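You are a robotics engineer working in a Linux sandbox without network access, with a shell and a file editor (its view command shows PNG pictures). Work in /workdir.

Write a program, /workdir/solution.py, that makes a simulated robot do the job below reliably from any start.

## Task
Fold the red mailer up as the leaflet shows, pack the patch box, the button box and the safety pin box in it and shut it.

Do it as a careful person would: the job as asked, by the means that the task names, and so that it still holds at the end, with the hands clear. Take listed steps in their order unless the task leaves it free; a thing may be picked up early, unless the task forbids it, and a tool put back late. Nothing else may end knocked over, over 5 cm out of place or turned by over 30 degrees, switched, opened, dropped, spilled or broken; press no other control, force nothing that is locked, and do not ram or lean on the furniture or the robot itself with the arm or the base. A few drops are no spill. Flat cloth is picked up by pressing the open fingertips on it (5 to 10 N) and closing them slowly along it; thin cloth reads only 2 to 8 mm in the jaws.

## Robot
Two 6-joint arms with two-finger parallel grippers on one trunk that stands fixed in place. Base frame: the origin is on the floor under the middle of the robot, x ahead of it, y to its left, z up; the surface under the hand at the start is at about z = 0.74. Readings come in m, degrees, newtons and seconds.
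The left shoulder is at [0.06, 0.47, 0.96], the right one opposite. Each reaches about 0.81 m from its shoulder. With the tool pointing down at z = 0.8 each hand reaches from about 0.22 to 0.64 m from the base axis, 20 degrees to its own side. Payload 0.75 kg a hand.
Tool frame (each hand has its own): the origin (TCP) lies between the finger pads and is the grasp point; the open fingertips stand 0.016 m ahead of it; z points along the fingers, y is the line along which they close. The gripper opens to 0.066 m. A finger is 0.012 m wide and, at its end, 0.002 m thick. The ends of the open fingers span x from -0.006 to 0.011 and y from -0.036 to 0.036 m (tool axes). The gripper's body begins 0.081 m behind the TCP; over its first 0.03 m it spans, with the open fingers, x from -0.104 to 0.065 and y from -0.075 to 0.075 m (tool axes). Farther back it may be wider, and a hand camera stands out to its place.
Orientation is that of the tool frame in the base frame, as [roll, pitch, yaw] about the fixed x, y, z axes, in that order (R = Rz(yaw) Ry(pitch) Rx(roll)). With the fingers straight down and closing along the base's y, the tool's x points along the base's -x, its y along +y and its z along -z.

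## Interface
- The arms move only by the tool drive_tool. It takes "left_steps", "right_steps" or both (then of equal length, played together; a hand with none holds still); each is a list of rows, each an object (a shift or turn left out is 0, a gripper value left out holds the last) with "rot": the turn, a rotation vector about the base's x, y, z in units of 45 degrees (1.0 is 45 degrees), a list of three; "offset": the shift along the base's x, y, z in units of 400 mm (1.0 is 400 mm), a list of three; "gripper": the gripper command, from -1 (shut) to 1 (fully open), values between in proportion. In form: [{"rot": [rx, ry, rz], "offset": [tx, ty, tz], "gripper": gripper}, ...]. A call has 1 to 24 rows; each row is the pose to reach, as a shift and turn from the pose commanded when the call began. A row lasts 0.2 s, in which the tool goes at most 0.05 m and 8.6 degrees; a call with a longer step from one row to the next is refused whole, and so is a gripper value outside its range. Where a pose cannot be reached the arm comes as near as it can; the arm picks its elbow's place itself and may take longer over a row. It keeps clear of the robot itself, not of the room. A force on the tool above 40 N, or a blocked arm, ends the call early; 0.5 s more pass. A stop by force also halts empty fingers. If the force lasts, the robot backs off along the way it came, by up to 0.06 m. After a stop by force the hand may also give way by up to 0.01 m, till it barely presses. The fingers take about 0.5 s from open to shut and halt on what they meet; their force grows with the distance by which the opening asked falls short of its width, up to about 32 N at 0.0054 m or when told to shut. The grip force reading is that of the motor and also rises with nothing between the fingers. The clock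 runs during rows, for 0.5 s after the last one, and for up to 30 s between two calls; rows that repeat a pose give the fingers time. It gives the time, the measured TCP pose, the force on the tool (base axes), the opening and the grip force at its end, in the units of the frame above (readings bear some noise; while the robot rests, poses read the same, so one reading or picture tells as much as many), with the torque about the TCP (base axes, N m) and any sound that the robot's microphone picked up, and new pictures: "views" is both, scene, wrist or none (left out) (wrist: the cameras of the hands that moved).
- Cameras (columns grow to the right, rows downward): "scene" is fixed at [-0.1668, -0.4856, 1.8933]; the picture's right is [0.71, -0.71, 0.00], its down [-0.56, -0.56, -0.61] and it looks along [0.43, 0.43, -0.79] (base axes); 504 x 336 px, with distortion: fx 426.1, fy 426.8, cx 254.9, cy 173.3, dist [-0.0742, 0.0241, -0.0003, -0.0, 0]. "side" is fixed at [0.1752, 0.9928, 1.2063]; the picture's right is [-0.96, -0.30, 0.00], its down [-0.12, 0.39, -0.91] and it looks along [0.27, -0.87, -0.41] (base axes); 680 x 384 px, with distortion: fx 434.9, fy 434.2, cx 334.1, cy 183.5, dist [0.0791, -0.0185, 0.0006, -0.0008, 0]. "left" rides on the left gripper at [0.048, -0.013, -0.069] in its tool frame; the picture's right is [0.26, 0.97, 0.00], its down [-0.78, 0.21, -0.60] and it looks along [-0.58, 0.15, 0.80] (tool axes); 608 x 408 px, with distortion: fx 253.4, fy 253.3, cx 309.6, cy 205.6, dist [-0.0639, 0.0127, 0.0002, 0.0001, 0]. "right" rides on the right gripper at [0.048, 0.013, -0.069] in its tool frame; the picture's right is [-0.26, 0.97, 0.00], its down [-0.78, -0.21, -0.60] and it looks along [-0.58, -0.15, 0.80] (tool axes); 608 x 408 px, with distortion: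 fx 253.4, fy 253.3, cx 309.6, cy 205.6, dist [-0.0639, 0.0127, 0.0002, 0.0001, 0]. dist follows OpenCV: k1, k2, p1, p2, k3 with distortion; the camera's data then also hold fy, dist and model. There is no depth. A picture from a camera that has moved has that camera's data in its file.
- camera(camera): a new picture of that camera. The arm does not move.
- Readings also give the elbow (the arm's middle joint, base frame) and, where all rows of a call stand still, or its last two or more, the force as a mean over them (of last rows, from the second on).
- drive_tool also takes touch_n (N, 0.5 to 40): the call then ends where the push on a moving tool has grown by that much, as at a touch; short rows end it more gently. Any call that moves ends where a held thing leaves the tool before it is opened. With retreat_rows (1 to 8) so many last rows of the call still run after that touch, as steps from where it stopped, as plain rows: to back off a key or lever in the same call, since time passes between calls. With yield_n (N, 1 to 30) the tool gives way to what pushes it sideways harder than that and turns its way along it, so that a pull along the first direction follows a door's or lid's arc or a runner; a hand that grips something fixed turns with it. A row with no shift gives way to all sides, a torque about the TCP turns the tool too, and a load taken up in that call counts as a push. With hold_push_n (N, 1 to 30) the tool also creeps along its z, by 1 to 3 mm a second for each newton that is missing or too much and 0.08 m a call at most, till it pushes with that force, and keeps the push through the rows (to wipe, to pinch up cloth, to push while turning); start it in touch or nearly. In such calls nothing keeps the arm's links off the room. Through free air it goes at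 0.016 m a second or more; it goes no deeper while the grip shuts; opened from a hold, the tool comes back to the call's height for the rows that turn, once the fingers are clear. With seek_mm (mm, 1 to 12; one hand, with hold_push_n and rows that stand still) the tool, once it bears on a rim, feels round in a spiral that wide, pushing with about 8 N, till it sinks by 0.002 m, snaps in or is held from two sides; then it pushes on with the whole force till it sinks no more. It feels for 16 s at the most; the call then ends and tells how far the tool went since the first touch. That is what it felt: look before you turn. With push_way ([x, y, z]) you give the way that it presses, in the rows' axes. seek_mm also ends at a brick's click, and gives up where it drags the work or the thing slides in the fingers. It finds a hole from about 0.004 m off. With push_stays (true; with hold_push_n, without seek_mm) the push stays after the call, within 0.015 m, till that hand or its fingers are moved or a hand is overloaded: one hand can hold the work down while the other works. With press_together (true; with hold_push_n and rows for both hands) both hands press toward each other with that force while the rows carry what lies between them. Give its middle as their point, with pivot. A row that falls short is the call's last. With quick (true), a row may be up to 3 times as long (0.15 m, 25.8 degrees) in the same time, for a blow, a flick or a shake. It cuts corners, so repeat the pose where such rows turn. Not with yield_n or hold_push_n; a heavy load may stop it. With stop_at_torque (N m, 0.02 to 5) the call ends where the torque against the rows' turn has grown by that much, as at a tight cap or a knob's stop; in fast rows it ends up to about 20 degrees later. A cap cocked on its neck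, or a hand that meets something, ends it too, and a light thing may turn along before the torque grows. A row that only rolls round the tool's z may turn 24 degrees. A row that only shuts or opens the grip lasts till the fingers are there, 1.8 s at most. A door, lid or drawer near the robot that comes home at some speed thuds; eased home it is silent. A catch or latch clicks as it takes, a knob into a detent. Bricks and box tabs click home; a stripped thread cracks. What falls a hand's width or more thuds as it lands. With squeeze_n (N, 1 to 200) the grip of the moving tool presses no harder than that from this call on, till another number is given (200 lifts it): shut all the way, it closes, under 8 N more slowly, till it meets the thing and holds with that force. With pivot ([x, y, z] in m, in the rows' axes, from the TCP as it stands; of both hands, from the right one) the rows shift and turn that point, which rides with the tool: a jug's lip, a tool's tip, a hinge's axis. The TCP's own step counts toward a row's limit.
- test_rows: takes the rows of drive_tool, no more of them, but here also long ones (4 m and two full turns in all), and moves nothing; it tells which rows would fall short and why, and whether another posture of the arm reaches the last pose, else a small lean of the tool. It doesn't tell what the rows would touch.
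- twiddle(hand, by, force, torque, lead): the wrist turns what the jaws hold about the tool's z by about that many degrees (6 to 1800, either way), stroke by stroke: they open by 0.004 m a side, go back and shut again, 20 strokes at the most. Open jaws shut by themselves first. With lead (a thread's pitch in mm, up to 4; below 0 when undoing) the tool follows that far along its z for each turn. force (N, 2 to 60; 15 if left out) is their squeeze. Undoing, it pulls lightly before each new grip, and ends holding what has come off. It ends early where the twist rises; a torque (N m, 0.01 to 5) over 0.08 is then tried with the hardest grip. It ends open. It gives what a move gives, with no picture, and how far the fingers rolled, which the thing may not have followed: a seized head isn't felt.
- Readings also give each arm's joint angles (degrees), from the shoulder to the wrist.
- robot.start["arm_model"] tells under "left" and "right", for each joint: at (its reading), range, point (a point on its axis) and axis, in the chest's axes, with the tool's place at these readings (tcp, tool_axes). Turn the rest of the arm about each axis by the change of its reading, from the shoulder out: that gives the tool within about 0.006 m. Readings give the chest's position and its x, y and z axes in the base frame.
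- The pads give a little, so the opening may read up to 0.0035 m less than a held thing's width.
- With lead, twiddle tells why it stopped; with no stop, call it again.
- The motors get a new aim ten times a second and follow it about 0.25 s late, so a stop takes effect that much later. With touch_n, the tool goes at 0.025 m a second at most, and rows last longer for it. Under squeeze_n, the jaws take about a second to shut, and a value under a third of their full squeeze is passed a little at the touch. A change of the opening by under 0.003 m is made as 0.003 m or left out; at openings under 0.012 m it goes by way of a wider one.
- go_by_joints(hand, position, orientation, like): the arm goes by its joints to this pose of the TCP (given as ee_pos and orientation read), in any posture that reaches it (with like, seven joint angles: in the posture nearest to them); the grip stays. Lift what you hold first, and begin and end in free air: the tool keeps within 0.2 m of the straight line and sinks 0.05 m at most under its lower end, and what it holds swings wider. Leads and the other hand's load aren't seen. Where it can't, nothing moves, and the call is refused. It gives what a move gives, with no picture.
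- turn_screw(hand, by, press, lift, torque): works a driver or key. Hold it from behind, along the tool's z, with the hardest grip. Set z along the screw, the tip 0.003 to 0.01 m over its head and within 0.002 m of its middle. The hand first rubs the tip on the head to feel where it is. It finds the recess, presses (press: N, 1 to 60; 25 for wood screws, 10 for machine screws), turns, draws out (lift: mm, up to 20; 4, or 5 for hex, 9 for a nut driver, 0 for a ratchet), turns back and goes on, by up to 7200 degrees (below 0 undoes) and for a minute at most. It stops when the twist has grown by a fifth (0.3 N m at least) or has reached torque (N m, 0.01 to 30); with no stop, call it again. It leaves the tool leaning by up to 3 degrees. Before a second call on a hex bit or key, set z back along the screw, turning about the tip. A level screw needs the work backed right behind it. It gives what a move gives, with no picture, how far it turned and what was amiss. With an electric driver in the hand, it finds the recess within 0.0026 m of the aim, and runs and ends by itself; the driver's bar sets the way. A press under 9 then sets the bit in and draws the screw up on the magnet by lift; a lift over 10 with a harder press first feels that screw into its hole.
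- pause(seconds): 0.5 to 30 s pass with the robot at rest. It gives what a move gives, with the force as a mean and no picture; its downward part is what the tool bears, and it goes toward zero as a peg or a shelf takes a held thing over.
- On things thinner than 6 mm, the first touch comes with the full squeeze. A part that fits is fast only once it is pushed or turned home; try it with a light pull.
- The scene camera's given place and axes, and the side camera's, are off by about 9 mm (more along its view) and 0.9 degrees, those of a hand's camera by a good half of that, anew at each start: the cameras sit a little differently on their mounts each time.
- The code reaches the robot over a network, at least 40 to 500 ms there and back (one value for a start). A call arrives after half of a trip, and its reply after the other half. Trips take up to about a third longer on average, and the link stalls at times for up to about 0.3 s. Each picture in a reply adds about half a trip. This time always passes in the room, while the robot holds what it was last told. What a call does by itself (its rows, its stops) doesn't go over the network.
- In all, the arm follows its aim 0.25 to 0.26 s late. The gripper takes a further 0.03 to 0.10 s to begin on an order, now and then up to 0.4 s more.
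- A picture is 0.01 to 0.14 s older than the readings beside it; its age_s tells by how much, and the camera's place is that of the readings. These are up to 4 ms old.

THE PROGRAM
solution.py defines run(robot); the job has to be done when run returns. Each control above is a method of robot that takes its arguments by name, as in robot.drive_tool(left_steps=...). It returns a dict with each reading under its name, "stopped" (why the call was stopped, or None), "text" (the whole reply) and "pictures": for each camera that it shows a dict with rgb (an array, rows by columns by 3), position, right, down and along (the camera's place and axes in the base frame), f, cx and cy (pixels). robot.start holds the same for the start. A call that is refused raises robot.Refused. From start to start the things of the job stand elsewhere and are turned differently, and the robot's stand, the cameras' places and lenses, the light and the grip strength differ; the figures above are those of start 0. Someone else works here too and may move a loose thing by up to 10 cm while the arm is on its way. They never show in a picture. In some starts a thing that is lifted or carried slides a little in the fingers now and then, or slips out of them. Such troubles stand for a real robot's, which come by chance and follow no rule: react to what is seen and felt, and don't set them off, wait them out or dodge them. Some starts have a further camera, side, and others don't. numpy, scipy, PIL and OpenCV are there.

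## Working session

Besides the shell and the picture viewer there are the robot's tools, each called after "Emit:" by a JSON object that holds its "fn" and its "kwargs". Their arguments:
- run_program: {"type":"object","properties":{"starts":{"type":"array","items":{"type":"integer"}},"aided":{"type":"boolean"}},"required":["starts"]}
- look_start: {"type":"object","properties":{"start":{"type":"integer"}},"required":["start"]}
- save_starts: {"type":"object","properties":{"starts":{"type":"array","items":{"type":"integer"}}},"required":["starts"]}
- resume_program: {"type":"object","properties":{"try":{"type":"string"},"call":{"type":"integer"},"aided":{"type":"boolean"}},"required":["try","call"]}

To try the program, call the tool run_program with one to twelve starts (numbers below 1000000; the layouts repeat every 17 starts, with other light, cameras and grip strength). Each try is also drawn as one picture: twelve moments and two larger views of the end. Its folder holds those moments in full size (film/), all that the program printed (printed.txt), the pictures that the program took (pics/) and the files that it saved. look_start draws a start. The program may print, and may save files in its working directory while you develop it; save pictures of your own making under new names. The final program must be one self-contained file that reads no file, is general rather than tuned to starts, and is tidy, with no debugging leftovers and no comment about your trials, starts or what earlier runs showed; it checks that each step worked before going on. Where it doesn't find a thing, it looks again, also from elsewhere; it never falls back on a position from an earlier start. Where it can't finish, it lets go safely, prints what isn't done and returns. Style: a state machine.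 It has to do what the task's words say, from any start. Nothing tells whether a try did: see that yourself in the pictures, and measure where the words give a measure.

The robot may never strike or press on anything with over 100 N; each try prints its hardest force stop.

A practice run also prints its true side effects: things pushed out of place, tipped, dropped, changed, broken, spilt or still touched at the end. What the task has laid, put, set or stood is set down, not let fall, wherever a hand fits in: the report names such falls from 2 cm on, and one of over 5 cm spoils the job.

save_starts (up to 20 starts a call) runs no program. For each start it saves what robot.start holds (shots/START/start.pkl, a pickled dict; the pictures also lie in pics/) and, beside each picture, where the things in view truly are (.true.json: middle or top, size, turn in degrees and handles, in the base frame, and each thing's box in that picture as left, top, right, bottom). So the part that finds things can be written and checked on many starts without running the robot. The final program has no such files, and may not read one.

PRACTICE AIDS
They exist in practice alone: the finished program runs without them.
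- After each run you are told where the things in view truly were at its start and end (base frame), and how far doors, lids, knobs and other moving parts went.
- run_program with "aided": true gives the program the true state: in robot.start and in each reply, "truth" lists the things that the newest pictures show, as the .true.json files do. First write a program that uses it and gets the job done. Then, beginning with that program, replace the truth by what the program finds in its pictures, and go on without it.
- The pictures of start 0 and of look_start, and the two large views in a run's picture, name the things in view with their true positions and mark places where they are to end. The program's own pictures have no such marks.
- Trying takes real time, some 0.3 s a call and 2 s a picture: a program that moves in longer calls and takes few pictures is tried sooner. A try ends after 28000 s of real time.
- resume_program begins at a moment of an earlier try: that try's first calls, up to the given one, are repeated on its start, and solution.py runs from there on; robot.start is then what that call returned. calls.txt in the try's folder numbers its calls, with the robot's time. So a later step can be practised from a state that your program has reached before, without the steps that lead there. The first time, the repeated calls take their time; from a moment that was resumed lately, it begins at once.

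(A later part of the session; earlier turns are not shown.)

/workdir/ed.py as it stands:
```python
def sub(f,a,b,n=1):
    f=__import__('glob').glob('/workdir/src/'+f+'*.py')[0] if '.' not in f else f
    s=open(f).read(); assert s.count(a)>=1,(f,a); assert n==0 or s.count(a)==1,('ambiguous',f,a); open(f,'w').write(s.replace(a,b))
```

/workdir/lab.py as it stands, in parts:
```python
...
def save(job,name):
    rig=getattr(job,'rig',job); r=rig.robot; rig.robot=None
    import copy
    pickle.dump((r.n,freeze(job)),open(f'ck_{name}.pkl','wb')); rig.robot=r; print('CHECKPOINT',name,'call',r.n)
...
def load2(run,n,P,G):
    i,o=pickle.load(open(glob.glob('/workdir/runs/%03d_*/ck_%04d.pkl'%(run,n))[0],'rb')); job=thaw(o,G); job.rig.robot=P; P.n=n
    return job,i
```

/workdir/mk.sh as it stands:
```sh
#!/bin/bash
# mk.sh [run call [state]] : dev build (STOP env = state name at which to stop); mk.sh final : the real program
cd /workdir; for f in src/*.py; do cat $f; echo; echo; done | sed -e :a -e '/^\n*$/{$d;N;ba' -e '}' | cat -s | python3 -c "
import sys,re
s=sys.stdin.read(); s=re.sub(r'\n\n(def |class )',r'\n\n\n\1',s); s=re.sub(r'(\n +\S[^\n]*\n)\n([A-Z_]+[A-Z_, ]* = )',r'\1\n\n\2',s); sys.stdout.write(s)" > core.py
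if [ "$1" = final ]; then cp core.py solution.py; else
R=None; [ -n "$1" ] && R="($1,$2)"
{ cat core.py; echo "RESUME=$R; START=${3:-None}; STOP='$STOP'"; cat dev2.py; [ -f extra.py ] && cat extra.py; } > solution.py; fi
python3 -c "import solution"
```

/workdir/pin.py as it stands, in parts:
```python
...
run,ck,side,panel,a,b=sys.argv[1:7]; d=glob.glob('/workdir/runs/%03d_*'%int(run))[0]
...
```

Emit:
{"fn": "run_program", "kwargs": {"starts": [3,2,13,10], "aided": true}}

```text
start 3: the program ran to its end; ended at 470 s after 351 calls; force stops 0; side effects: none; picture: runs/048_start3/film.png
truly, at the start (base frame, m): red mailer middle [0.415, 0.36, 0.741], turned -83.0 degrees; patch box middle [0.443, -0.029, 0.748], turned -79.0 degrees; red mailer inside top [0.419, 0.36, 0.743], turned -83.0 degrees; button box middle [0.324, -0.013, 0.748], turned -103.0 degrees; safety pin box middle [0.529, -0.011, 0.748], turned -102.0 degrees; red mailer right inner wall middle [0.441, 0.147, 0.741], turned to 0.0 degrees (shut 90.0, open 0.0); red mailer right front ear middle [0.336, 0.228, 0.741], turned to -0.0 degrees (shut 90.0, open 0.0); red mailer right wall top middle [0.436, 0.186, 0.741], turned to 0.0 degrees (shut 90.0, open 0.0); red mailer right outer wall middle [0.431, 0.226, 0.741], turned to -0.0 degrees (shut 90.0, open 0.0); red mailer front wall middle [0.321, 0.348, 0.741], turned to 0.0 degrees (shut 90.0, open 0.0); red mailer right back ear middle [0.523, 0.25, 0.741], turned to 0.0 degrees (shut 90.0, open 0.0); red mailer left front ear middle [0.307, 0.469, 0.741], turned to -0.0 degrees (shut 90.0, open 0.0); red mailer back wall middle [0.51, 0.371, 0.741], turned to -0.0 degrees (shut 90.0, open 0.0); red mailer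 left outer wall middle [0.399, 0.494, 0.741], turned to -0.0 degrees (shut 90.0, open 0.0)
truly, at the end (base frame, m): red mailer middle [0.435, 0.181, 0.741], turned -60.0 degrees; patch box middle [0.544, -0.201, 0.748], turned 0.0 degrees; red mailer inside top [0.438, 0.183, 0.743], turned -60.0 degrees; button box middle [0.514, -0.274, 0.748], turned 1.0 degrees; safety pin box middle [0.593, -0.269, 0.748], turned -179.0 degrees; red mailer left inner wall middle [0.329, 0.367, 0.742], turned to 0.0 degrees (shut 90.0, open 0.0); red mailer left wall top middle [0.348, 0.333, 0.742], turned to -0.0 degrees (shut 90.0, open 0.0); red mailer left outer wall middle [0.368, 0.298, 0.742], turned to 0.0 degrees (shut 90.0, open 0.0); red mailer left front ear middle [0.293, 0.24, 0.742], turned to 0.0 degrees (shut 90.0, open 0.0); red mailer left back ear middle [0.457, 0.333, 0.742], turned to 0.0 degrees (shut 90.0, open 0.0); red mailer left lid wing middle [0.543, 0.374, 0.742], turned to 0.0 degrees (shut 90.0, open 0.0); red mailer front wall middle [0.352, 0.134, 0.742], turned to 0.0 degrees (shut 90.0, open 0.0); red mailer back wall middle [0.518, 0.229, 0.742], turned to 0.0 degrees (shut 90.0, open 0.0); red mailer lid middle [0.6, 0.275, 0.742], turned to -0.0 degrees (shut 90.0, open 0.0)
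truly, parts that move: red mailer right inner wall turns from 90 (shut) to 0 (open) degrees: 0 at the start, 0 to 0 on the way, 0 at the end; red mailer right front ear turns from 90 (shut) to 0 (open) degrees: -0 at the start, -0 to -0 on the way, 0 at the end; red mailer right wall top turns from 90 (shut) to 0 (open) degrees: 0 at the start, 0 to 0 on the way, -0 at the end; red mailer right outer wall turns from 90 (shut) to 0 (open) degrees: -0 at the start, -0 to -0 on the way, 0 at the end; red mailer front wall turns from 90 (shut) to 0 (open) degrees: 0 at the start, 0 to 0 on the way, 0 at the end; red mailer right back ear turns from 90 (shut) to 0 (open) degrees: 0 at the start, 0 to 0 on the way, 0 at the end; red mailer left front ear turns from 90 (shut) to 0 (open) degrees: -0 at the start, -0 to -0 on the way, 0 at the end; red mailer back wall turns from 90 (shut) to 0 (open) degrees: -0 at the start, -0 to -0 on the way, 0 at the end

start 2: the program ran to its end; ended at 518 s after 435 calls; force stops 0; side effects: none; picture: runs/048_start2/film.png
truly, at the start (base frame, m): red mailer middle [0.365, 0.25, 0.741], turned -100.0 degrees; patch box middle [0.378, -0.131, 0.748], turned -88.0 degrees; red mailer inside top [0.369, 0.249, 0.743], turned -100.0 degrees; button box middle [0.292, -0.106, 0.748], turned -94.0 degrees; safety pin box middle [0.457, -0.097, 0.748], turned -84.0 degrees; red mailer right inner wall middle [0.326, 0.04, 0.741], turned to 0.0 degrees (shut 90.0, open 0.0); red mailer right wall top middle [0.333, 0.078, 0.741], turned to 0.0 degrees (shut 90.0, open 0.0); red mailer right outer wall middle [0.341, 0.117, 0.741], turned to -0.0 degrees (shut 90.0, open 0.0); red mailer right back ear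 middle [0.436, 0.114, 0.741], turned to 0.0 degrees (shut 90.0, open 0.0); red mailer right front ear middle [0.25, 0.148, 0.741], turned to -0.0 degrees (shut 90.0, open 0.0); red mailer right lid wing middle [0.53, 0.104, 0.741], turned to 0.0 degrees (shut 90.0, open 0.0); red mailer front wall middle [0.271, 0.267, 0.741], turned to 0.0 degrees (shut 90.0, open 0.0); red mailer back wall middle [0.459, 0.233, 0.741], turned to -0.0 degrees (shut 90.0, open 0.0); red mailer left front ear middle [0.294, 0.386, 0.741], turned to -0.0 degrees (shut 90.0, open 0.0); red mailer left outer wall middle [0.389, 0.383, 0.741], turned to -0.0 degrees (shut 90.0, open 0.0); red mailer lid middle [0.551, 0.216, 0.741], turned to -0.0 degrees (shut 90.0, open 0.0)
truly, at the end (base frame, m): red mailer middle [0.365, 0.25, 0.741], turned -100.0 degrees; patch box middle [0.494, -0.349, 0.748], turned 1.0 degrees; red mailer inside top [0.369, 0.249, 0.743], turned -100.0 degrees; button box middle [0.504, -0.277, 0.748], turned 1.0 degrees; safety pin box middle [0.419, -0.131, 0.748], turned -84.0 degrees; red mailer left front ear middle [0.294, 0.386, 0.741], turned to -0.0 degrees (shut 90.0, open 0.0); red mailer left outer wall middle [0.389, 0.383, 0.741], turned to -0.0 degrees (shut 90.0, open 0.0); red mailer left wall top middle [0.396, 0.422, 0.741], turned to 0.0 degrees (shut 90.0, open 0.0); red mailer left inner wall middle [0.403, 0.461, 0.741], turned to 0.0 degrees (shut 90.0, open 0.0); red mailer front wall middle [0.271, 0.267, 0.741], turned to 0.0 degrees (shut 90.0, open 0.0); red mailer left back ear middle [0.479, 0.353, 0.741], turned to 0.0 degrees (shut 90.0, open 0.0); red mailer back wall middle [0.459, 0.233, 0.741], turned to -0.0 degrees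 (shut 90.0, open 0.0); red mailer right front ear middle [0.25, 0.148, 0.741], turned to -0.0 degrees (shut 90.0, open 0.0); tea towel middle [0.402, 0.651, 0.76], its own corners [[0.445, 0.638, 0.741], [0.481, 0.758, 0.742], [0.404, 0.738, 0.742], [0.287, 0.594, 0.741]], 24% lying open; red mailer left lid wing middle [0.571, 0.329, 0.741], turned to 0.0 degrees (shut 90.0, open 0.0); red mailer right outer wall middle [0.341, 0.117, 0.741], turned to -0.0 degrees (shut 90.0, open 0.0)
truly, parts that move: red mailer right inner wall turns from 90 (shut) to 0 (open) degrees: 0 at the start, 0 to 0 on the way, 0 at the end; red mailer right wall top turns from 90 (shut) to 0 (open) degrees: 0 at the start, 0 to 0 on the way, 0 at the end; red mailer right outer wall turns from 90 (shut) to 0 (open) degrees: -0 at the start, -0 to -0 on the way, -0 at the end; red mailer right back ear turns from 90 (shut) to 0 (open) degrees: 0 at the start, 0 to 0 on the way, 0 at the end; red mailer right front ear turns from 90 (shut) to 0 (open) degrees: -0 at the start, -0 to -0 on the way, -0 at the end; red mailer right lid wing turns from 90 (shut) to 0 (open) degrees: 0 at the start, 0 to 0 on the way, 0 at the end; red mailer front wall turns from 90 (shut) to 0 (open) degrees: 0 at the start, 0 to 0 on the way, 0 at the end; red mailer back wall turns from 90 (shut) to 0 (open) degrees: -0 at the start, -0 to -0 on the way, -0 at the end

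start 13: the program ran to its end; ended at 526 s after 390 calls; force stops 0; side effects: none; picture: runs/048_start13/film.png
truly, at the start (base frame, m): red mailer middle [0.425, 0.293, 0.741], turned -77.0 degrees; patch box middle [0.415, -0.044, 0.748], turned -91.0 degrees; red mailer inside top [0.429, 0.294, 0.743], turned -77.0 degrees; button box middle [0.345, -0.085, 0.748], turned -82.0 degrees; safety pin box middle [0.497, -0.052, 0.748], turned -58.0 degrees; red mailer right inner wall middle [0.474, 0.084, 0.741], turned to 0.0 degrees (shut 90.0, open 0.0); red mailer right front ear middle [0.362, 0.153, 0.741], turned to -0.0 degrees (shut 90.0, open 0.0); red mailer right wall top middle [0.465, 0.123, 0.741], turned to 0.0 degrees (shut 90.0, open 0.0); red mailer right outer wall middle [0.456, 0.161, 0.741], turned to -0.0 degrees (shut 90.0, open 0.0); red mailer front wall middle [0.333, 0.271, 0.741], turned to 0.0 degrees (shut 90.0, open 0.0); red mailer left front ear middle [0.306, 0.389, 0.741], turned to -0.0 degrees (shut 90.0, open 0.0); red mailer right back ear middle [0.545, 0.196, 0.741], turned to 0.0 degrees (shut 90.0, open 0.0); red mailer left outer wall middle [0.394, 0.424, 0.741], turned to -0.0 degrees (shut 90.0, open 0.0); red mailer back wall middle [0.518, 0.315, 0.741], turned to -0.0 degrees (shut 90.0, open 0.0); red mailer left wall top middle [0.385, 0.463, 0.741], turned to 0.0 degrees (shut 90.0, open 0.0); red mailer left back ear middle [0.489, 0.433, 0.741], turned to 0.0 degrees (shut 90.0, open 0.0)
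truly, at the end (base frame, m): red mailer middle [0.449, 0.166, 0.742], turned -68.0 degrees; patch box middle [0.536, -0.211, 0.748], turned 0.0 degrees; red mailer inside top [0.452, 0.168, 0.743], turned -68.0 degrees; button box middle [0.507, -0.279, 0.748], turned 0.0 degrees; safety pin box middle [0.494, -0.346, 0.748], turned 2.0 degrees; red mailer left inner wall middle [0.367, 0.364, 0.742], turned to 0.0 degrees (shut 90.0, open 0.0); red mailer left wall top middle [0.382, 0.328, 0.742], turned to -0.0 degrees (shut 90.0, open 0.0); red mailer left outer wall middle [0.397, 0.291, 0.742], turned to 0.0 degrees (shut 90.0, open 0.0); red mailer left front ear middle [0.315, 0.242, 0.742], turned to 0.0 degrees (shut 90.0, open 0.0); red mailer left back ear middle [0.489, 0.314, 0.742], turned to 0.0 degrees (shut 90.0, open 0.0); red mailer front wall middle [0.361, 0.13, 0.742], turned to 0.0 degrees (shut 90.0, open 0.0); red mailer left lid wing middle [0.58, 0.344, 0.742], turned to 0.0 degrees (shut 90.0, open 0.0); red mailer back wall middle [0.537, 0.203, 0.742], turned to -0.0 degrees (shut 90.0, open 0.0); tea towel middle [0.452, 0.701, 0.76], its own corners [[0.495, 0.688, 0.741], [0.531, 0.808, 0.742], [0.454, 0.788, 0.742], [0.337, 0.644, 0.741]], 24% lying open; red mailer lid middle [0.624, 0.239, 0.742], turned to -0.0 degrees (shut 90.0, open 0.0)
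truly, parts that move: red mailer right inner wall turns from 90 (shut) to 0 (open) degrees: 0 at the start, 0 to 0 on the way, 0 at the end; red mailer right front ear turns from 90 (shut) to 0 (open) degrees: -0 at the start, -0 to -0 on the way, 0 at the end; red mailer right wall top turns from 90 (shut) to 0 (open) degrees: 0 at the start, 0 to 0 on the way, -0 at the end; red mailer right outer wall turns from 90 (shut) to 0 (open) degrees: -0 at the start, -0 to -0 on the way, 0 at the end; red mailer front wall turns from 90 (shut) to 0 (open) degrees: 0 at the start, 0 to 0 on the way, 0 at the end; red mailer left front ear turns from 90 (shut) to 0 (open) degrees: -0 at the start, -0 to -0 on the way, 0 at the end; red mailer right back ear turns from 90 (shut) to 0 (open) degrees: 0 at the start, 0 to 0 on the way, 0 at the end; red mailer left outer wall turns from 90 (shut) to 0 (open) degrees: -0 at the start, -0 to -0 on the way, 0 at the end

start 10: the program ran to its end; ended at 523 s after 353 calls; force stops 0; side effects: none; picture: runs/048_start10/film.png
truly, at the start (base frame, m): red mailer middle [0.422, 0.262, 0.741], turned -85.0 degrees; patch box middle [0.42, -0.115, 0.748], turned -75.0 degrees; red mailer inside top [0.426, 0.262, 0.743], turned -85.0 degrees; button box middle [0.332, -0.127, 0.748], turned -79.0 degrees; safety pin box middle [0.519, -0.101, 0.748], turned -88.0 degrees; red mailer front wall middle [0.327, 0.254, 0.741], turned to 0.0 degrees (shut 90.0, open 0.0); red mailer right outer wall middle [0.433, 0.127, 0.741], turned to -0.0 degrees (shut 90.0, open 0.0); red mailer back wall middle [0.518, 0.27, 0.741], turned to -0.0 degrees (shut 90.0, open 0.0); red mailer right front ear middle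 [0.338, 0.133, 0.741], turned to -0.0 degrees (shut 90.0, open 0.0); red mailer right back ear middle [0.526, 0.148, 0.741], turned to 0.0 degrees (shut 90.0, open 0.0); red mailer right wall top middle [0.436, 0.088, 0.741], turned to 0.0 degrees (shut 90.0, open 0.0); red mailer left outer wall middle [0.412, 0.396, 0.741], turned to -0.0 degrees (shut 90.0, open 0.0); red mailer left front ear middle [0.319, 0.375, 0.741], turned to -0.0 degrees (shut 90.0, open 0.0); red mailer right inner wall middle [0.439, 0.048, 0.741], turned to 0.0 degrees (shut 90.0, open 0.0); red mailer left back ear middle [0.506, 0.39, 0.741], turned to 0.0 degrees (shut 90.0, open 0.0); red mailer lid middle [0.611, 0.277, 0.741], turned to -0.0 degrees (shut 90.0, open 0.0)
truly, at the end (base frame, m): red mailer middle [0.445, 0.161, 0.742], turned -74.0 degrees; patch box middle [0.495, -0.351, 0.748], turned 0.0 degrees; red mailer inside top [0.449, 0.162, 0.743], turned -74.0 degrees; button box middle [0.505, -0.278, 0.748], turned 1.0 degrees; safety pin box middle [0.54, -0.216, 0.748], turned 0.0 degrees; red mailer left inner wall middle [0.385, 0.366, 0.742], turned to 0.0 degrees (shut 90.0, open 0.0); red mailer left wall top middle [0.396, 0.329, 0.742], turned to -0.0 degrees (shut 90.0, open 0.0); red mailer left front ear middle [0.321, 0.251, 0.742], turned to 0.0 degrees (shut 90.0, open 0.0); red mailer left outer wall middle [0.407, 0.29, 0.742], turned to 0.0 degrees (shut 90.0, open 0.0); red mailer left back ear middle [0.501, 0.304, 0.742], turned to 0.0 degrees (shut 90.0, open 0.0); red mailer front wall middle [0.353, 0.134, 0.742], turned to 0.0 degrees (shut 90.0, open 0.0); tea towel middle [0.452, 0.651, 0.76], its own corners [[0.495, 0.638, 0.741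], [0.531, 0.758, 0.742], [0.454, 0.738, 0.742], [0.337, 0.594, 0.741]], 24% lying open; red mailer left lid wing middle [0.595, 0.323, 0.742], turned to 0.0 degrees (shut 90.0, open 0.0); red mailer back wall middle [0.537, 0.187, 0.742], turned to -0.0 degrees (shut 90.0, open 0.0)
truly, parts that move: red mailer front wall turns from 90 (shut) to 0 (open) degrees: 0 at the start, 0 to 0 on the way, 0 at the end; red mailer right outer wall turns from 90 (shut) to 0 (open) degrees: -0 at the start, -0 to -0 on the way, 0 at the end; red mailer back wall turns from 90 (shut) to 0 (open) degrees: -0 at the start, -0 to -0 on the way, -0 at the end; red mailer right front ear turns from 90 (shut) to 0 (open) degrees: -0 at the start, -0 to -0 on the way, 0 at the end; red mailer right back ear turns from 90 (shut) to 0 (open) degrees: 0 at the start, 0 to 0 on the way, 0 at the end; red mailer right wall top turns from 90 (shut) to 0 (open) degrees: 0 at the start, 0 to 0 on the way, -0 at the end; red mailer left outer wall turns from 90 (shut) to 0 (open) degrees: -0 at the start, -0 to -0 on the way, 0 at the end; red mailer left front ear turns from 90 (shut) to 0 (open) degrees: -0 at the start, -0 to -0 on the way, 0 at the end
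```

```bash
cd /workdir; for s in 3 2 13 10; do echo "=== $s"; cut -c1-230 runs/048_start$s/out.txt; done
```

```text
=== 3
[0] t=0 #0 find the blank
   sights [2, 8, 5] fingers [8, 5] miss 0.40 (0.415 0.360 7) err -2.1 -0.4 -0.4 [ 0.4 -0.1  0.2 -0.7 -0.1  0.1] [-0.3  0.   0.2  0.3  1.4  0.9]
[50] t=63 #1 find the boxes
    pat (0.439 -0.030 -79) err [-4. -1.  1.  0.]; but (0.321 -0.012 78) err [-3.  1.  0.  1.]; saf (0.526 -0.012 78) err [-3. -1. -0. -0.]
[62] t=74 #2 set the button box aside
   [71] width 44.9
   [75] width 44.9
    pat (0.439 -0.030 -79) err [-4. -1.  1.  0.]; but (0.510 -0.276 0) err [-4. -2. -1. -1.]; saf (0.526 -0.012 78) err [-3. -1. -0. -0.]
[84] t=116 #3 set the patch box aside
   [94] width 50.8
   [98] width 50.8
    pat (0.541 -0.203 0) err [-3. -2.  0.  0.]; but (0.510 -0.276 0) err [-4. -2. -1. -1.]; saf (0.526 -0.012 78) err [-3. -1. -0. -0.]
[105] t=151 #4 set the safety pin box aside
   [115] width 39.1
   [119] width 39.1
    pat (0.541 -0.203 0) err [-3. -2.  0.  0.]; but (0.510 -0.276 0) err [-4. -2. -1. -1.]; saf (0.590 -0.271 0) err [-3. -2. -0. -1.]
[128] t=186 #5 slide the blank
   [133] survey (0.415 0.360 7) err -2.2 -0.3 -0.4 h454/599 v0.9 
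   [142] survey (0.439 0.207 23) err -2.5 0.5 -0.4 h562/670 v1.0 
   [147] survey (0.439 0.207 23) err -2.3 0.7 -0.4 h456/603 v0.9 
   [157] survey (0.438 0.190 27) err -2.6 0.9 -0.1 h561/667 v0.9 
   [162] survey (0.438 0.190 27) err -2.5 0.9 -0.1 h462/609 v0.9 
   [172] survey (0.439 0.185 29) err -2.9 0.8 -0.3 h555/666 v0.9 
   [177] survey (0.439 0.185 29) err -2.6 0.9 -0.3 h460/610 v0.9 
   [185] survey (0.439 0.185 29) err -2.8 1.1 -0.2 h552/666 v0.9 
   FAILED slide the blank 
[185] t=262 #5 slide the blank
   [190] survey (0.439 0.185 29) err -2.6 0.8 -0.2 h461/611 v0.9 
   [197] survey (0.438 0.184 29) err -2.5 0.9 -0.3 h551/668 v0.9 
   [202] survey (0.438 0.184 29) err -2.4 0.8 -0.3 h462/610 v0.9 
   [212] survey (0.436 0.184 29) err -2.6 1.1 -0.3 h554/667 v0.9 
   [217] survey (0.436 0.184 29) err -2.1 0.9 -0.3 h462/611 v0.9 
   [227] survey (0.436 0.184 29) err -2.5 0.8 -0.2 h553/665 v0.9 
   [232] survey (0.436 0.184 29) err -2.2 0.8 -0.2 h461/611 v0.9 
   [242] survey (0.436 0.184 29) err -2.6 1.0 -0.2 h552/665 v0.9 
   FAILED slide the blank 
[242] t=333 #5 slide the blank
   [247] survey (0.436 0.184 29) err -2.5 0.7 -0.2 h462/612 v0.9 
   [254] survey (0.436 0.183 29) err -2.5 1.1 -0.2 h550/665 v0.9 
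   [259] survey (0.436 0.183 29) err -2.4 0.8 -0.2 h462/611 v0.9 
   [269] survey (0.433 0.184 29) err -2.8 0.6 -0.2 h550/666 v0.9 
   [274] survey (0.433 0.184 29) err -2.5 0.7 -0.3 h455/611 v0.9 
   [283] survey (0.433 0.183 29) err -2.6 1.1 -0.4 h545/664 v0.9 
   [288] survey (0.433 0.183 29) err -2.3 1.0 -0.5 h460/612 v0.9 
   [295] survey (0.434 0.182 29) err -2.6 0.9 -0.2 h550/666 v0.9 
   FAILED slide the blank 
[295] t=399 #5 slide the blank
   [300] survey (0.434 0.182 29) err -2.3 1.0 -0.2 h462/610 v0.9 
   [308] survey (0.435 0.181 30) err -2.5 1.3 -0.2 h549/667 v0.9 
   [313] survey (0.435 0.181 30) err -2.3 1.1 -0.3 h464/612 v0.9 
   [321] survey (0.435 0.181 30) err -2.8 1.2 -0.4 h548/667 v0.9 
   [326] survey (0.435 0.181 30) err -2.5 1.1 -0.4 h458/610 v0.9 
   [336] survey (0.435 0.181 30) err -2.8 1.0 -0.4 h545/666 v0.9 
   [341] survey (0.435 0.181 30) err -2.6 0.9 -0.4 h458/612 v0.9 
   [349] survey (0.435 0.181 30) err -2.6 1.1 -0.4 h545/665 v0.9 
   FAILED slide the blank 
Gave up: could not slide the blank. Not done: slide the blank, measure the blank, lift the wing, fold the back wall, lift the front edge, fold the front wall, shift the tray, fold the left front ear, fold the left back ear, fold t
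real time 434 s
=== 2
[0] t=0 #0 find the blank
   sights [2, 8, 6] fingers [8, 4] miss 1.10 (0.365 0.250 -10) err 7.2 1.4 -0.4 [ 0.4  0.1  0.1 -1.4 -2.2 -0.2] [ 0.1 -0.3 -0.  -0.3 -1.3 -3.4]
[50] t=61 #1 find the boxes
    pat (0.383 -0.132 -88) err [ 5. -1.  0. -0.]; but (0.299 -0.107 86) err [ 7. -1. -0. -0.]; saf (0.462 -0.098 -86) err [ 5. -1. -0. -2.]
[62] t=72 #2 set the button box aside
   [72] width 45.2
   [76] width 44.8
    pat (0.383 -0.132 -88) err [ 5. -1.  0. -0.]; but (0.509 -0.276 1) err [ 5.  1. -1. -0.]; saf (0.462 -0.098 -86) err [ 5. -1. -0. -2.]
[83] t=116 #3 set the patch box aside
   [91] width 51.2
   [95] width 50.8
    pat (0.499 -0.350 1) err [ 5. -1. -0. -0.]; but (0.509 -0.276 1) err [ 5.  1. -1. -0.]; saf (0.462 -0.098 -86) err [ 5. -1. -0. -2.]
[103] t=153 #4 set the safety pin box aside
    pat (0.499 -0.350 1) err [ 5. -1. -0. -0.]; but (0.509 -0.276 1) err [ 5.  1. -1. -0.]; saf (0.421 -0.138 -84) err [ 2. -7. -0.  0.]
   FAILED set the safety pin box aside 
[241] t=311 #4 set the safety pin box aside
Gave up: the safety pin box is out of reach. Not done: set the safety pin box aside, slide the blank, measure the blank, lift the wing, fold the back wall, lift the front edge, fold the front wall, shift the tray, fold the left fr
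real time 442 s
=== 13
[0] t=0 #0 find the blank
   sights [2, 8, 5] fingers [8, 5] miss 0.91 (0.425 0.293 13) err -4.1 3.5 0.4 [ 0.   0.  -0.1 -0.9  1.7  1.1] [ 0.2 -0.2 -0.2  1.8 -0.8  3.4]
[50] t=61 #1 find the boxes
    pat (0.417 -0.039 89) err [ 2.  5.  0. -0.]; but (0.345 -0.082 -81) err [-0.  3.  0.  1.]; saf (0.495 -0.049 -61) err [-2.  3.  0. -3.]
[62] t=72 #2 set the button box aside
   [72] width 44.8
   [76] width 44.8
    pat (0.417 -0.039 89) err [ 2.  5.  0. -0.]; but (0.507 -0.274 1) err [0. 5. 0. 1.]; saf (0.495 -0.049 -61) err [-2.  3.  0. -3.]
[85] t=114 #3 set the patch box aside
   [95] width 50.7
   [99] width 50.7
    pat (0.536 -0.205 -1) err [ 0.  6.  0. -1.]; but (0.507 -0.274 1) err [0. 5. 0. 1.]; saf (0.495 -0.049 -61) err [-2.  3.  0. -3.]
[108] t=153 #4 set the safety pin box aside
    pat (0.536 -0.205 -1) err [ 0.  6.  0. -1.]; but (0.507 -0.274 1) err [0. 5. 0. 1.]; saf (0.452 -0.091 -58) err [-2.  3. -0.  0.]
   FAILED set the safety pin box aside 
[117] t=171 #4 set the safety pin box aside
   [127] width 38.9
   [131] width 38.9
    pat (0.536 -0.205 -1) err [ 0.  6.  0. -1.]; but (0.507 -0.274 1) err [0. 5. 0. 1.]; saf (0.498 -0.338 0) err [-0.  5.  0.  0.]
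   FAILED set the safety pin box aside 
[137] t=203 #4 set the safety pin box aside
   [147] width 39.5
   [151] width 39.5
    pat (0.536 -0.205 -1) err [ 0.  6.  0. -1.]; but (0.507 -0.274 1) err [0. 5. 0. 1.]; saf (0.498 -0.340 1) err [ 4.  6.  0. -1.]
[160] t=238 #5 slide the blank
   [165] survey (0.425 0.293 13) err -4.4 3.3 0.4 h457/584 v1.0 
   [173] survey (0.451 0.181 21) err -3.5 3.5 0.2 h545/671 v0.8 
   [178] survey (0.451 0.181 21) err -3.3 3.7 0.2 h440/585 v0.9 
   [188] survey (0.452 0.170 22) err -3.3 4.0 0.4 h555/664 v0.8 
   [193] survey (0.452 0.170 22) err -3.1 4.1 0.4 h437/586 v0.9 
   [203] survey (0.451 0.169 22) err -3.3 3.6 0.4 h548/663 v0.8 
   [208] survey (0.451 0.169 22) err -3.1 3.7 0.4 h439/586 v0.9 
   [218] survey (0.450 0.169 22) err -3.2 3.7 0.2 h545/663 v0.8 
   FAILED slide the blank 
[218] t=313 #5 slide the blank
   [223] survey (0.450 0.169 22) err -3.1 3.7 0.2 h438/585 v0.9 
   [233] survey (0.450 0.169 22) err -3.3 3.7 0.2 h546/663 v0.8 
   [238] survey (0.450 0.169 22) err -3.1 3.6 0.2 h433/586 v0.9 
   [248] survey (0.450 0.169 22) err -3.2 3.6 0.3 h547/663 v0.8 
   [253] survey (0.450 0.169 22) err -3.2 3.6 0.3 h435/585 v0.9 
   [261] survey (0.450 0.168 22) err -3.3 3.7 0.4 h546/663 v0.8 
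   [266] survey (0.450 0.168 22) err -3.0 3.8 0.4 h436/585 v0.9 
   [276] survey (0.450 0.168 22) err -3.3 3.5 0.4 h545/663 v0.8 
   FAILED slide the blank 
[276] t=384 #5 slide the blank
   [281] survey (0.450 0.168 22) err -3.0 3.6 0.4 h435/585 v0.9 
   [289] survey (0.449 0.167 22) err -3.0 4.1 0.2 h542/663 v0.8 
   [294] survey (0.449 0.167 22) err -3.0 4.1 0.2 h437/586 v0.9 
   [304] survey (0.449 0.167 22) err -3.1 3.8 0.4 h544/663 v0.8 
   [309] survey (0.449 0.167 22) err -3.0 3.7 0.3 h434/586 v0.9 
   [319] survey (0.449 0.167 22) err -3.3 3.8 0.2 h546/663 v0.8 
   [324] survey (0.449 0.167 22) err -3.3 3.7 0.2 h437/586 v0.9 
   [332] survey (0.449 0.166 22) err -3.3 3.7 0.4 h547/662 v0.8 
   FAILED slide the blank 
[332] t=452 #5 slide the blank
   [337] survey (0.449 0.166 22) err -3.2 3.7 0.4 h436/585 v0.9 
   [347] survey (0.448 0.167 22) err -3.3 3.6 0.3 h543/663 v0.8 
   [352] survey (0.448 0.167 22) err -3.1 3.6 0.3 h436/586 v0.9 
   [360] survey (0.448 0.167 22) err -3.4 3.9 0.2 h540/662 v0.8 
   [365] survey (0.448 0.167 22) err -3.4 3.8 0.2 h435/586 v0.9 
   [373] survey (0.449 0.166 22) err -2.8 3.9 0.3 h539/663 v0.8 
   [378] survey (0.449 0.166 22) err -2.8 3.8 0.3 h436/585 v0.9 
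   [388] survey (0.449 0.166 22) err -3.2 3.8 0.4 h547/663 v0.8 
   FAILED slide the blank 
Gave up: could not slide the blank. Not done: slide the blank, measure the blank, lift the wing, fold the back wall, lift the front edge, fold the front wall, shift the tray, fold the left front ear, fold the left back ear, fold t
real time 474 s
=== 10
[0] t=0 #0 find the blank
   sights [2, 8, 5] fingers [8, 5] miss 1.56 (0.422 0.262 5) err 1.2 5.6 -0.4 [ 0.5 -0.2  0.3 -2.7 -1.2 -1.4] [-1.6 -0.1 -0.2  5.1  0.6  1. ]
[50] t=57 #1 find the boxes
    pat (0.423 -0.108 -75) err [ 3.  7.  0. -0.]; but (0.333 -0.119 -79) err [ 1.  8.  0. -0.]; saf (0.521 -0.095 -88) err [ 2.  6. -0.  0.]
[62] t=66 #2 set the button box aside
   [69] width 45.0
   [73] width 45.0
    pat (0.423 -0.108 -75) err [ 3.  7.  0. -0.]; but (0.508 -0.274 -0) err [ 3.  4.  0. -1.]; saf (0.521 -0.095 -88) err [ 2.  6. -0.  0.]
[82] t=107 #3 set the patch box aside
   [90] width 50.9
   [94] width 50.9
    pat (0.498 -0.347 -0) err [ 3.  4.  0. -0.]; but (0.508 -0.274 -0) err [ 3.  4.  0. -1.]; saf (0.521 -0.095 -88) err [ 2.  6. -0.  0.]
[102] t=140 #4 set the safety pin box aside
   [110] width 39.0
   [114] width 39.0
    pat (0.498 -0.347 -0) err [ 3.  4.  0. -0.]; but (0.508 -0.274 -0) err [ 3.  4.  0. -1.]; saf (0.540 -0.211 -1) err [-0.  5. -1. -1.]
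[123] t=173 #5 slide the blank
   [128] survey (0.422 0.262 5) err 2.1 5.1 -0.2 h455/588 v1.0 
   [138] survey (0.452 0.175 13) err 4.1 5.1 0.1 h451/653 v1.1 
   [143] survey (0.452 0.175 13) err 3.5 5.0 -0.1 h445/578 v1.1 
   [150] survey (0.451 0.168 14) err 3.9 4.9 -0.3 h530/648 v1.0 
   [155] survey (0.451 0.168 14) err 3.8 5.0 -0.3 h445/576 v1.1 
   [165] survey (0.450 0.166 14) err 4.2 4.8 0.1 h519/644 v1.0 
   [170] survey (0.450 0.166 14) err 4.2 5.1 0.1 h447/576 v1.1 
   [178] survey (0.447 0.165 14) err 3.8 4.7 0.1 h517/642 v1.0 
   FAILED slide the blank 
[178] t=258 #5 slide the blank
   [183] survey (0.447 0.165 14) err 4.0 5.0 0.1 h446/577 v1.1 
   [193] survey (0.447 0.164 15) err 4.4 4.9 -0.2 h487/639 v1.0 
   [198] survey (0.447 0.164 15) err 4.1 5.0 -0.2 h447/577 v1.1 
   [208] survey (0.448 0.163 15) err 3.9 5.0 -0.0 h515/640 v1.0 
   [213] survey (0.448 0.163 15) err 4.2 5.0 -0.1 h451/577 v1.1 
   [223] survey (0.447 0.162 15) err 4.2 4.7 -0.1 h517/640 v1.0 
   [228] survey (0.447 0.162 15) err 4.4 5.0 -0.2 h444/577 v1.1 
   [237] survey (0.448 0.161 15) err 4.0 4.6 -0.2 h518/640 v1.0 
   FAILED slide the blank 
[237] t=351 #5 slide the blank
   [242] survey (0.448 0.161 15) err 4.0 5.0 -0.2 h449/577 v1.1 
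   [250] survey (0.447 0.161 15) err 3.8 4.9 0.0 h514/638 v1.0 
   [255] survey (0.447 0.161 15) err 3.6 5.0 -0.0 h449/577 v1.1 
   [265] survey (0.447 0.161 15) err 3.9 4.5 0.1 h515/638 v1.0 
   [270] survey (0.447 0.161 15) err 4.0 5.0 0.0 h448/577 v1.1 
   [280] survey (0.447 0.161 16) err 4.1 4.5 -0.2 h516/639 v1.0 
   [285] survey (0.447 0.161 16) err 4.2 4.8 -0.2 h451/577 v1.1 
   [295] survey (0.445 0.162 16) err 4.0 4.5 -0.1 h515/637 v1.0 
   FAILED slide the blank 
[295] t=441 #5 slide the blank
   [300] survey (0.445 0.162 16) err 4.0 4.7 -0.1 h447/578 v1.1 
   [310] survey (0.445 0.161 16) err 4.2 4.6 -0.1 h514/636 v1.0 
   [315] survey (0.445 0.161 16) err 4.2 5.1 -0.1 h449/578 v1.1 
   [323] survey (0.444 0.162 16) err 1.8 7.5 1.4 h228/652 v1.8 
   [328] survey (0.444 0.162 16) err 4.0 4.7 -0.1 h448/578 v1.1 
   [336] survey (0.443 0.162 16) err 3.0 6.2 0.5 h276/653 v1.4 
   [341] survey (0.443 0.162 16) err 4.2 4.9 -0.1 h445/577 v1.1 
   [351] survey (0.445 0.161 16) err 3.8 6.0 0.2 h319/643 v1.4 
   FAILED slide the blank 
Gave up: could not slide the blank. Not done: slide the blank, measure the blank, lift the wing, fold the back wall, lift the front edge, fold the front wall, shift the tray, fold the left front ear, fold the left back ear, fold t
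real time 535 s
```

```bash
cd /workdir; cat lg.py; cat pin.py; python3 lg.py 048_start3 133 158 | cut -c1-220
```

```text
"lg.py run a b : calls a..b of a run with truth angles"
import sys,pickle,glob,numpy as np,lab
L=pickle.load(open(glob.glob('/workdir/runs/%03d_*/log.pkl'%int(sys.argv[1]))[0],'rb')); a,b=int(sys.argv[2]),int(sys.argv[3])
for e in L:
    if a<=e['n']<=b:
        r=e['r']; kw=e['kw']; h='left' if 'left_steps' in kw or kw.get('hand')=='left' else 'right' if 'right_steps' in kw or kw.get('hand')=='right' else None
        s='%d %s t=%s'%(e['n'],e['name'][:5],r.get('time_s'))
        if h: s+=' %s%s'%(h[0],len(kw.get(h+'_steps',[])) or '')
        for k in ('left','right'):
            if k+'_width' in r and (h in (k,None) or len(sys.argv)>4): s+=' %s w%.1f F%s'%(k[0].upper(),r[k+'_width']*1e3,np.round(r[k+'_contact_force']).astype(int))
        T={t['name'].replace('red mailer ',''):t for t in r.get('truth') or []}
        if 'red mailer' in T: m=T['red mailer']; s+=' @%s %s t%s'%(np.round(np.array(m['centre'])*1e3).astype(int),m['yaw']+90,m['tilt'])
        s+=' '+' '.join('%s=%.0f'%(lab.short(k),v['now']) for k,v in T.items() if abs(v.get('now',0))>1.5)
        print(s, r.get('stopped') or '')
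"pin.py run ck side panel a b : tip pose in the true frame of a panel, calls a..b"
import sys,pickle,glob,numpy as np,lab
from solution import *
run,ck,side,panel,a,b=sys.argv[1:7]; d=glob.glob('/workdir/runs/%03d_*'%int(run))[0]
import solution
i,o=pickle.load(open(glob.glob('/workdir/runs/%03d_*/ck_%04d.pkl'%tuple(map(int,ck.split(':') if ':' in ck else (run,ck))))[0],'rb')); J=lab.thaw(o,vars(solution)); arm=getattr(J,side); ALL={}
for e in pickle.load(open(d+'/log.pkl','rb')):
    r=e['r']; T={t['name'].replace('red mailer ',''):t for t in r.get('truth') or []}; ALL.update(T)
    if int(a)<=e['n']<=int(b) and 'left_width' in r:
        arm.read(r); p,R=arm.tip(); pl=exact_place(T) if 'red mailer' in T else J.place; ang={k:ALL[n]['now'] for k,n in NAMES.items() if n in ALL}
        Rp,tp=panel_frames(ang)[panel]; loc=(pl.local(p)-tp*1000)@Rp; Rl=Rp.T@pl.R.T@R
        chain=[]; k=panel
        while k!='base': chain.append('%s=%.0f%s'%(k,ang.get(k,0),'' if NAMES[k] in T else '?')); k=PANELS[k][0]
        print(e['n'],'mailer',pl.local(p).round(),'panel',loc.round(),'z',Rl[:,2].round(2).tolist(),'y',Rl[:,1].round(2).tolist(),*chain,'w%.1f'%(arm.width*1e3))Traceback (most recent call last):
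  File "/workdir/lg.py", line 3, in <module>
    L=pickle.load(open(glob.glob('/workdir/runs/%03d_*/log.pkl'%int(sys.argv[1]))[0],'rb')); a,b=int(sys.argv[2]),int(sys.argv[3])
                                                                ~~~^^^^^^^^^^^^^
ValueError: invalid literal for int() with base 10: '048_start3'
```

```bash
cd /workdir; python3 lg.py 048_start2 103 135 | cut -c1-200; ls runs/048_start2/pics | sed -n 25,45p
```

```text
033_left.json
033_left.png
038_right.json
038_right.png
041_right.json
041_right.png
045_right.json
045_right.png
048_right.json
048_right.png
052_right.json
052_right.png
056_right.json
056_right.png
059_scene.json
059_scene.png
063_right.json
063_right.png
064_scene.json
064_scene.png
067_right.jsonTraceback (most recent call last):
  File "/workdir/lg.py", line 3, in <module>
    L=pickle.load(open(glob.glob('/workdir/runs/%03d_*/log.pkl'%int(sys.argv[1]))[0],'rb')); a,b=int(sys.argv[2]),int(sys.argv[3])
                                                                ~~~^^^^^^^^^^^^^
ValueError: invalid literal for int() with base 10: '048_start2'
```

```bash
cd /workdir; cat >> lab.py <<'E'
def rd(spec):
    "run folder from '48' or '48.3'"
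    r,_,s=str(spec).partition('.'); return glob.glob('/workdir/runs/%03d_start%s'%(int(r),s or '*'))[0]
E
python3 - <<'E'
from ed import sub
sub('lab.py',"glob.glob('/workdir/runs/%03d_*/ck_%04d.pkl'%(run,n))[0]","rd(run)+'/ck_%04d.pkl'%n")
sub('lg.py',"glob.glob('/workdir/runs/%03d_*/log.pkl'%int(sys.argv[1]))[0]","lab.rd(sys.argv[1])+'/log.pkl'")
sub('pin.py',"d=glob.glob('/workdir/runs/%03d_*'%int(run))[0]","d=lab.rd(run); cr,cn=ck.split(':') if ':' in ck else (run,ck)")
sub('pin.py',"glob.glob('/workdir/runs/%03d_*/ck_%04d.pkl'%tuple(map(int,ck.split(':') if ':' in ck else (run,ck))))[0]","lab.rd(cr)+'/ck_%04d.pkl'%int(cn)")
sub('mk.sh','R="($1,$2)"','R="(\'$1\',$2)"')
E
cat dryf.py; python3 lg.py 48.3 133 158 | cut -c1-220;  python3 pin.py 48.3 128 left base 133 158;  python3 lg.py 48.2 103 135 | cut -c1-200
```

```text
"dryf.py run ck [state] [stop] : mock from a checkpoint"
import sys,dry,lab,mock,core,glob,pickle
from core import *
run,n=int(sys.argv[1]),int(sys.argv[2]); G=dict(vars(core),Dev=dry.Dry); d=glob.glob('runs/%03d_*'%run)[0]; s=int(d.split('start')[1])
i,o=pickle.load(open(d+'/ck_%04d.pkl'%n,'rb')); J=lab.thaw(o,G); J.holds={k:(G[v[0]],v[1][-2::-1]) if isinstance(v[0],str) else v for k,v in J.holds.items()}
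J.rig.robot=lab.Proxy(mock.Mock(s,J.rig)); mock.Mock.job=J
if len(sys.argv)>4:
    att=J.attempt
    def attempt(name,*a):
        if name==sys.argv[4]: sys.exit()
        return att(name,*a)
    J.attempt=attempt
J.work(int(sys.argv[3]) if len(sys.argv)>3 else i)
133 camer t=None @[415 360 741] 7.0 t0  
134 drive t=193.0 l6 L w65.9 F[1 0 2] @[415 360 741] 7.0 t0  
135 drive t=194.2 l3 L w65.9 F[ 0 -1  2] @[415 360 741] 7.0 t0  
136 drive t=195.5 l3 L w65.9 F[ 0  0 -3] @[415 360 741] 7.0 t0  
137 drive t=197.6 l7 L w65.7 F[ 5  0 19] @[415 360 741] 7.0 t0  
138 drive t=202.6 l22 L w64.9 F[-4  9 17] @[440 209 741] 23.0 t0  
139 drive t=205.9 l13 L w65.9 F[ 0  0 -4] @[439 207 742] 23.0 t0  
140 pause t=207.0 L w65.9 F[-1  0 -2] R w52.1 F[ 0  1 -2] @[439 207 742] 23.0 t0  
141 camer t=None @[439 207 742] 23.0 t0  
142 camer t=None @[439 207 742] 23.0 t0  
143 go_by t=208.9 l L w65.9 F[ 1 -1  1] @[439 207 742] 23.0 t0  
144 drive t=210.2 l3 L w65.9 F[ 2 -1  2] @[439 207 742] 23.0 t0  
145 pause t=211.3 L w65.9 F[0 0 2] R w52.1 F[ 1  1 -1] @[439 207 742] 23.0 t0  
146 camer t=None @[439 207 742] 23.0 t0  
147 camer t=None @[439 207 742] 23.0 t0  
148 drive t=213.8 l6 L w65.9 F[0 0 1] @[439 207 742] 23.0 t0  
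149 drive t=215.1 l3 L w65.9 F[0 0 2] @[439 207 742] 23.0 t0  
150 drive t=216.3 l3 L w65.9 F[ 0 -1  1] @[439 207 742] 23.0 t0  
151 drive t=217.6 l3 L w65.9 F[ 0  0 -3] @[439 207 742] 23.0 t0  
152 drive t=219.7 l7 L w65.9 F[ 3 -1 19] @[439 207 741] 23.0 t0  
153 drive t=222.3 l10 L w64.9 F[-4  9 17] @[438 192 741] 27.0 t0  
154 drive t=225.6 l13 L w65.9 F[-1  0 -1] @[438 190 742] 27.0 t0  
155 pause t=226.8 L w65.9 F[-1  0 -2] R w52.1 F[ 1  1 -1] @[438 190 742] 27.0 t0  
156 camer t=None @[438 190 742] 27.0 t0  
157 camer t=None @[438 190 742] 27.0 t0  
158 go_by t=228.4 l L w65.9 F[ 1 -1  2] @[438 190 742] 27.0 t0  
134 mailer [-3. -1. 13.] panel [-3. -1. 13.] z [-0.0, -0.0, -1.0] y [0.12, 0.99, -0.0] w65.9
135 mailer [-3.  2. 10.] panel [-3.  2. 10.] z [-0.0, 0.0, -1.0] y [0.13, 0.99, 0.0] w65.9
136 mailer [-2. -0. 12.] panel [-2. -0. 12.] z [0.0, -0.0, -1.0] y [0.12, 0.99, -0.0] w65.9
137 mailer [-3. -1.  3.] panel [-3. -1.  3.] z [0.0, -0.0, -1.0] y [0.13, 0.99, -0.0] w65.7
138 mailer [-15. -17.   3.] panel [-15. -17.   3.] z [0.0, 0.01, -1.0] y [-0.17, 0.99, 0.01] w64.9
139 mailer [-48. -29. 169.] panel [-48. -29. 169.] z [-0.0, 0.0, -1.0] y [-0.15, 0.99, 0.0] w65.9
140 mailer [-48. -29. 170.] panel [-48. -29. 170.] z [-0.0, -0.0, -1.0] y [-0.15, 0.99, -0.0] w65.9
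143 mailer [-2.  1. 91.] panel [-2.  1. 91.] z [0.0, 0.0, -1.0] y [0.39, 0.92, 0.0] w65.9
144 mailer [-2.  1. 91.] panel [-2.  1. 91.] z [0.0, -0.0, -1.0] y [0.4, 0.92, 0.0] w65.9
145 mailer [-2.  1. 90.] panel [-2.  1. 90.] z [0.0, 0.0, -1.0] y [0.4, 0.92, 0.0] w65.9
148 mailer [-1.  1. 13.] panel [-1.  1. 13.] z [0.0, 0.0, -1.0] y [0.4, 0.92, 0.0] w65.9
149 mailer [-4.  0. 12.] panel [-4.  0. 12.] z [0.0, 0.0, -1.0] y [0.4, 0.92, 0.0] w65.9
150 mailer [-3. -1. 11.] panel [-3. -1. 11.] z [0.0, -0.01, -1.0] y [0.4, 0.92, -0.01] w65.9
151 mailer [-2.  1. 13.] panel [-2.  1. 13.] z [-0.0, 0.0, -1.0] y [0.39, 0.92, 0.0] w65.9
152 mailer [0. 0. 3.] panel [0. 0. 3.] z [0.0, -0.0, -1.0] y [0.39, 0.92, -0.0] w65.9
153 mailer [-6. -0.  4.] panel [-6. -0.  4.] z [0.0, 0.01, -1.0] y [0.25, 0.97, 0.01] w64.9
154 mailer [-42. -10. 171.] panel [-42. -10. 171.] z [-0.0, -0.0, -1.0] y [0.26, 0.97, -0.01] w65.9
155 mailer [-42. -10. 171.] panel [-42. -10. 171.] z [-0.0, -0.01, -1.0] y [0.26, 0.97, -0.01] w65.9
158 mailer [-2.  1. 92.] panel [-2.  1. 92.] z [0.0, 0.0, -1.0] y [0.46, 0.89, 0.0] w65.9
103 camer t=None @[365 250 741] -10.0 t0  
104 go_by t=158.4 r R w63.6 F[-6 -6  0] @[365 250 741] -10.0 t0  
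105 drive t=159.8 r4 R w63.6 F[2 2 1] @[365 250 741] -10.0 t0  
106 pause t=160.9 L w66.0 F[ 0 -1  0] R w63.6 F[-2 -2  1] @[365 250 741] -10.0 t0  
107 camer t=None @[365 250 741] -10.0 t0  
108 go_by t=163.6 r R w63.6 F[3 1 2] @[365 250 741] -10.0 t0  
109 go_by t=165.4 r R w63.6 F[-4 -3 -1] @[365 250 741] -10.0 t0  
110 pause t=166.6 L w66.0 F[0 0 1] R w63.6 F[-4 -4 -1] @[365 250 741] -10.0 t0  
111 camer t=None @[365 250 741] -10.0 t0  
112 camer t=None @[365 250 741] -10.0 t0  
113 go_by t=168.9 r R w63.6 F[3 1 0] @[365 250 741] -10.0 t0  
114 go_by t=170.7 r R w63.6 F[-4 -4 -1] @[365 250 741] -10.0 t0  
115 pause t=171.8 L w66.0 F[1 0 0] R w63.6 F[-4 -4 -2] @[365 250 741] -10.0 t0  
116 camer t=None @[365 250 741] -10.0 t0  
117 camer t=None @[365 250 741] -10.0 t0  
118 go_by t=173.7 r R w63.6 F[-6 -5  0] @[365 250 741] -10.0 t0  
119 drive t=175.1 r4 R w63.6 F[2 2 1] @[365 250 741] -10.0 t0  
120 pause t=176.2 L w66.0 F[0 0 0] R w63.6 F[1 2 1] @[365 250 741] -10.0 t0  
121 camer t=None @[365 250 741] -10.0 t0  
122 go_by t=178.9 r R w63.6 F[4 1 1] @[365 250 741] -10.0 t0  
123 go_by t=180.7 r R w63.6 F[-4 -3 -2] @[365 250 741] -10.0 t0  
124 pause t=181.8 L w66.0 F[0 0 0] R w63.6 F[-4 -3 -1] @[365 250 741] -10.0 t0  
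125 camer t=None @[365 250 741] -10.0 t0  
126 camer t=None @[365 250 741] -10.0 t0  
127 go_by t=184.2 r R w63.6 F[3 0 2] @[365 250 741] -10.0 t0  
128 go_by t=186.0 r R w63.6 F[-3 -4 -2] @[365 250 741] -10.0 t0  
129 pause t=187.1 L w66.0 F[0 0 1] R w63.6 F[-4 -4 -1] @[365 250 741] -10.0 t0  
130 camer t=None @[365 250 741] -10.0 t0  
131 camer t=None @[365 250 741] -10.0 t0  
132 go_by t=189.5 r R w63.6 F[3 0 1] @[365 250 741] -10.0 t0  
133 go_by t=191.1 r R w63.6 F[-4 -1 -1] @[365 250 741] -10.0 t0  
134 pause t=192.2 L w66.0 F[ 0 -1  0] R w63.6 F[-4 -1 -1] @[365 250 741] -10.0 t0  
135 camer t=None @[365 250 741] -10.0 t0  
```

```bash
cd /workdir; ls runs/048_start2/pics | wc -l; ls runs/048_start2/pics | grep png | sed -n 20,40p | tr '\n' ' '; python3 - <<'E'
from PIL import Image
import glob
f=sorted(glob.glob('/workdir/runs/048_start2/pics/*right.png')); 
g=[x for x in f if 95<int(x.split('/')[-1][:3])<125][:4]; print(g)
im=Image.new('RGB',(1216,816))
for i,x in enumerate(g): im.paste(Image.open(x),(608*(i%2),408*(i//2)))
im.save('/workdir/v/a.png')
E
```

```text
304
059_scene.png 063_right.png 064_scene.png 067_right.png 068_scene.png 071_right.png 072_scene.png 077_right.png 090_right.png 098_right.png 103_right.png 113_right.png 122_right.png 127_right.png 131_right.png 132_scene.png 136_right.png 137_scene.png 141_right.png 146_right.png 147_scene.png ['/workdir/runs/048_start2/pics/098_right.png', '/workdir/runs/048_start2/pics/103_right.png', '/workdir/runs/048_start2/pics/113_right.png', '/workdir/runs/048_start2/pics/122_right.png']
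```

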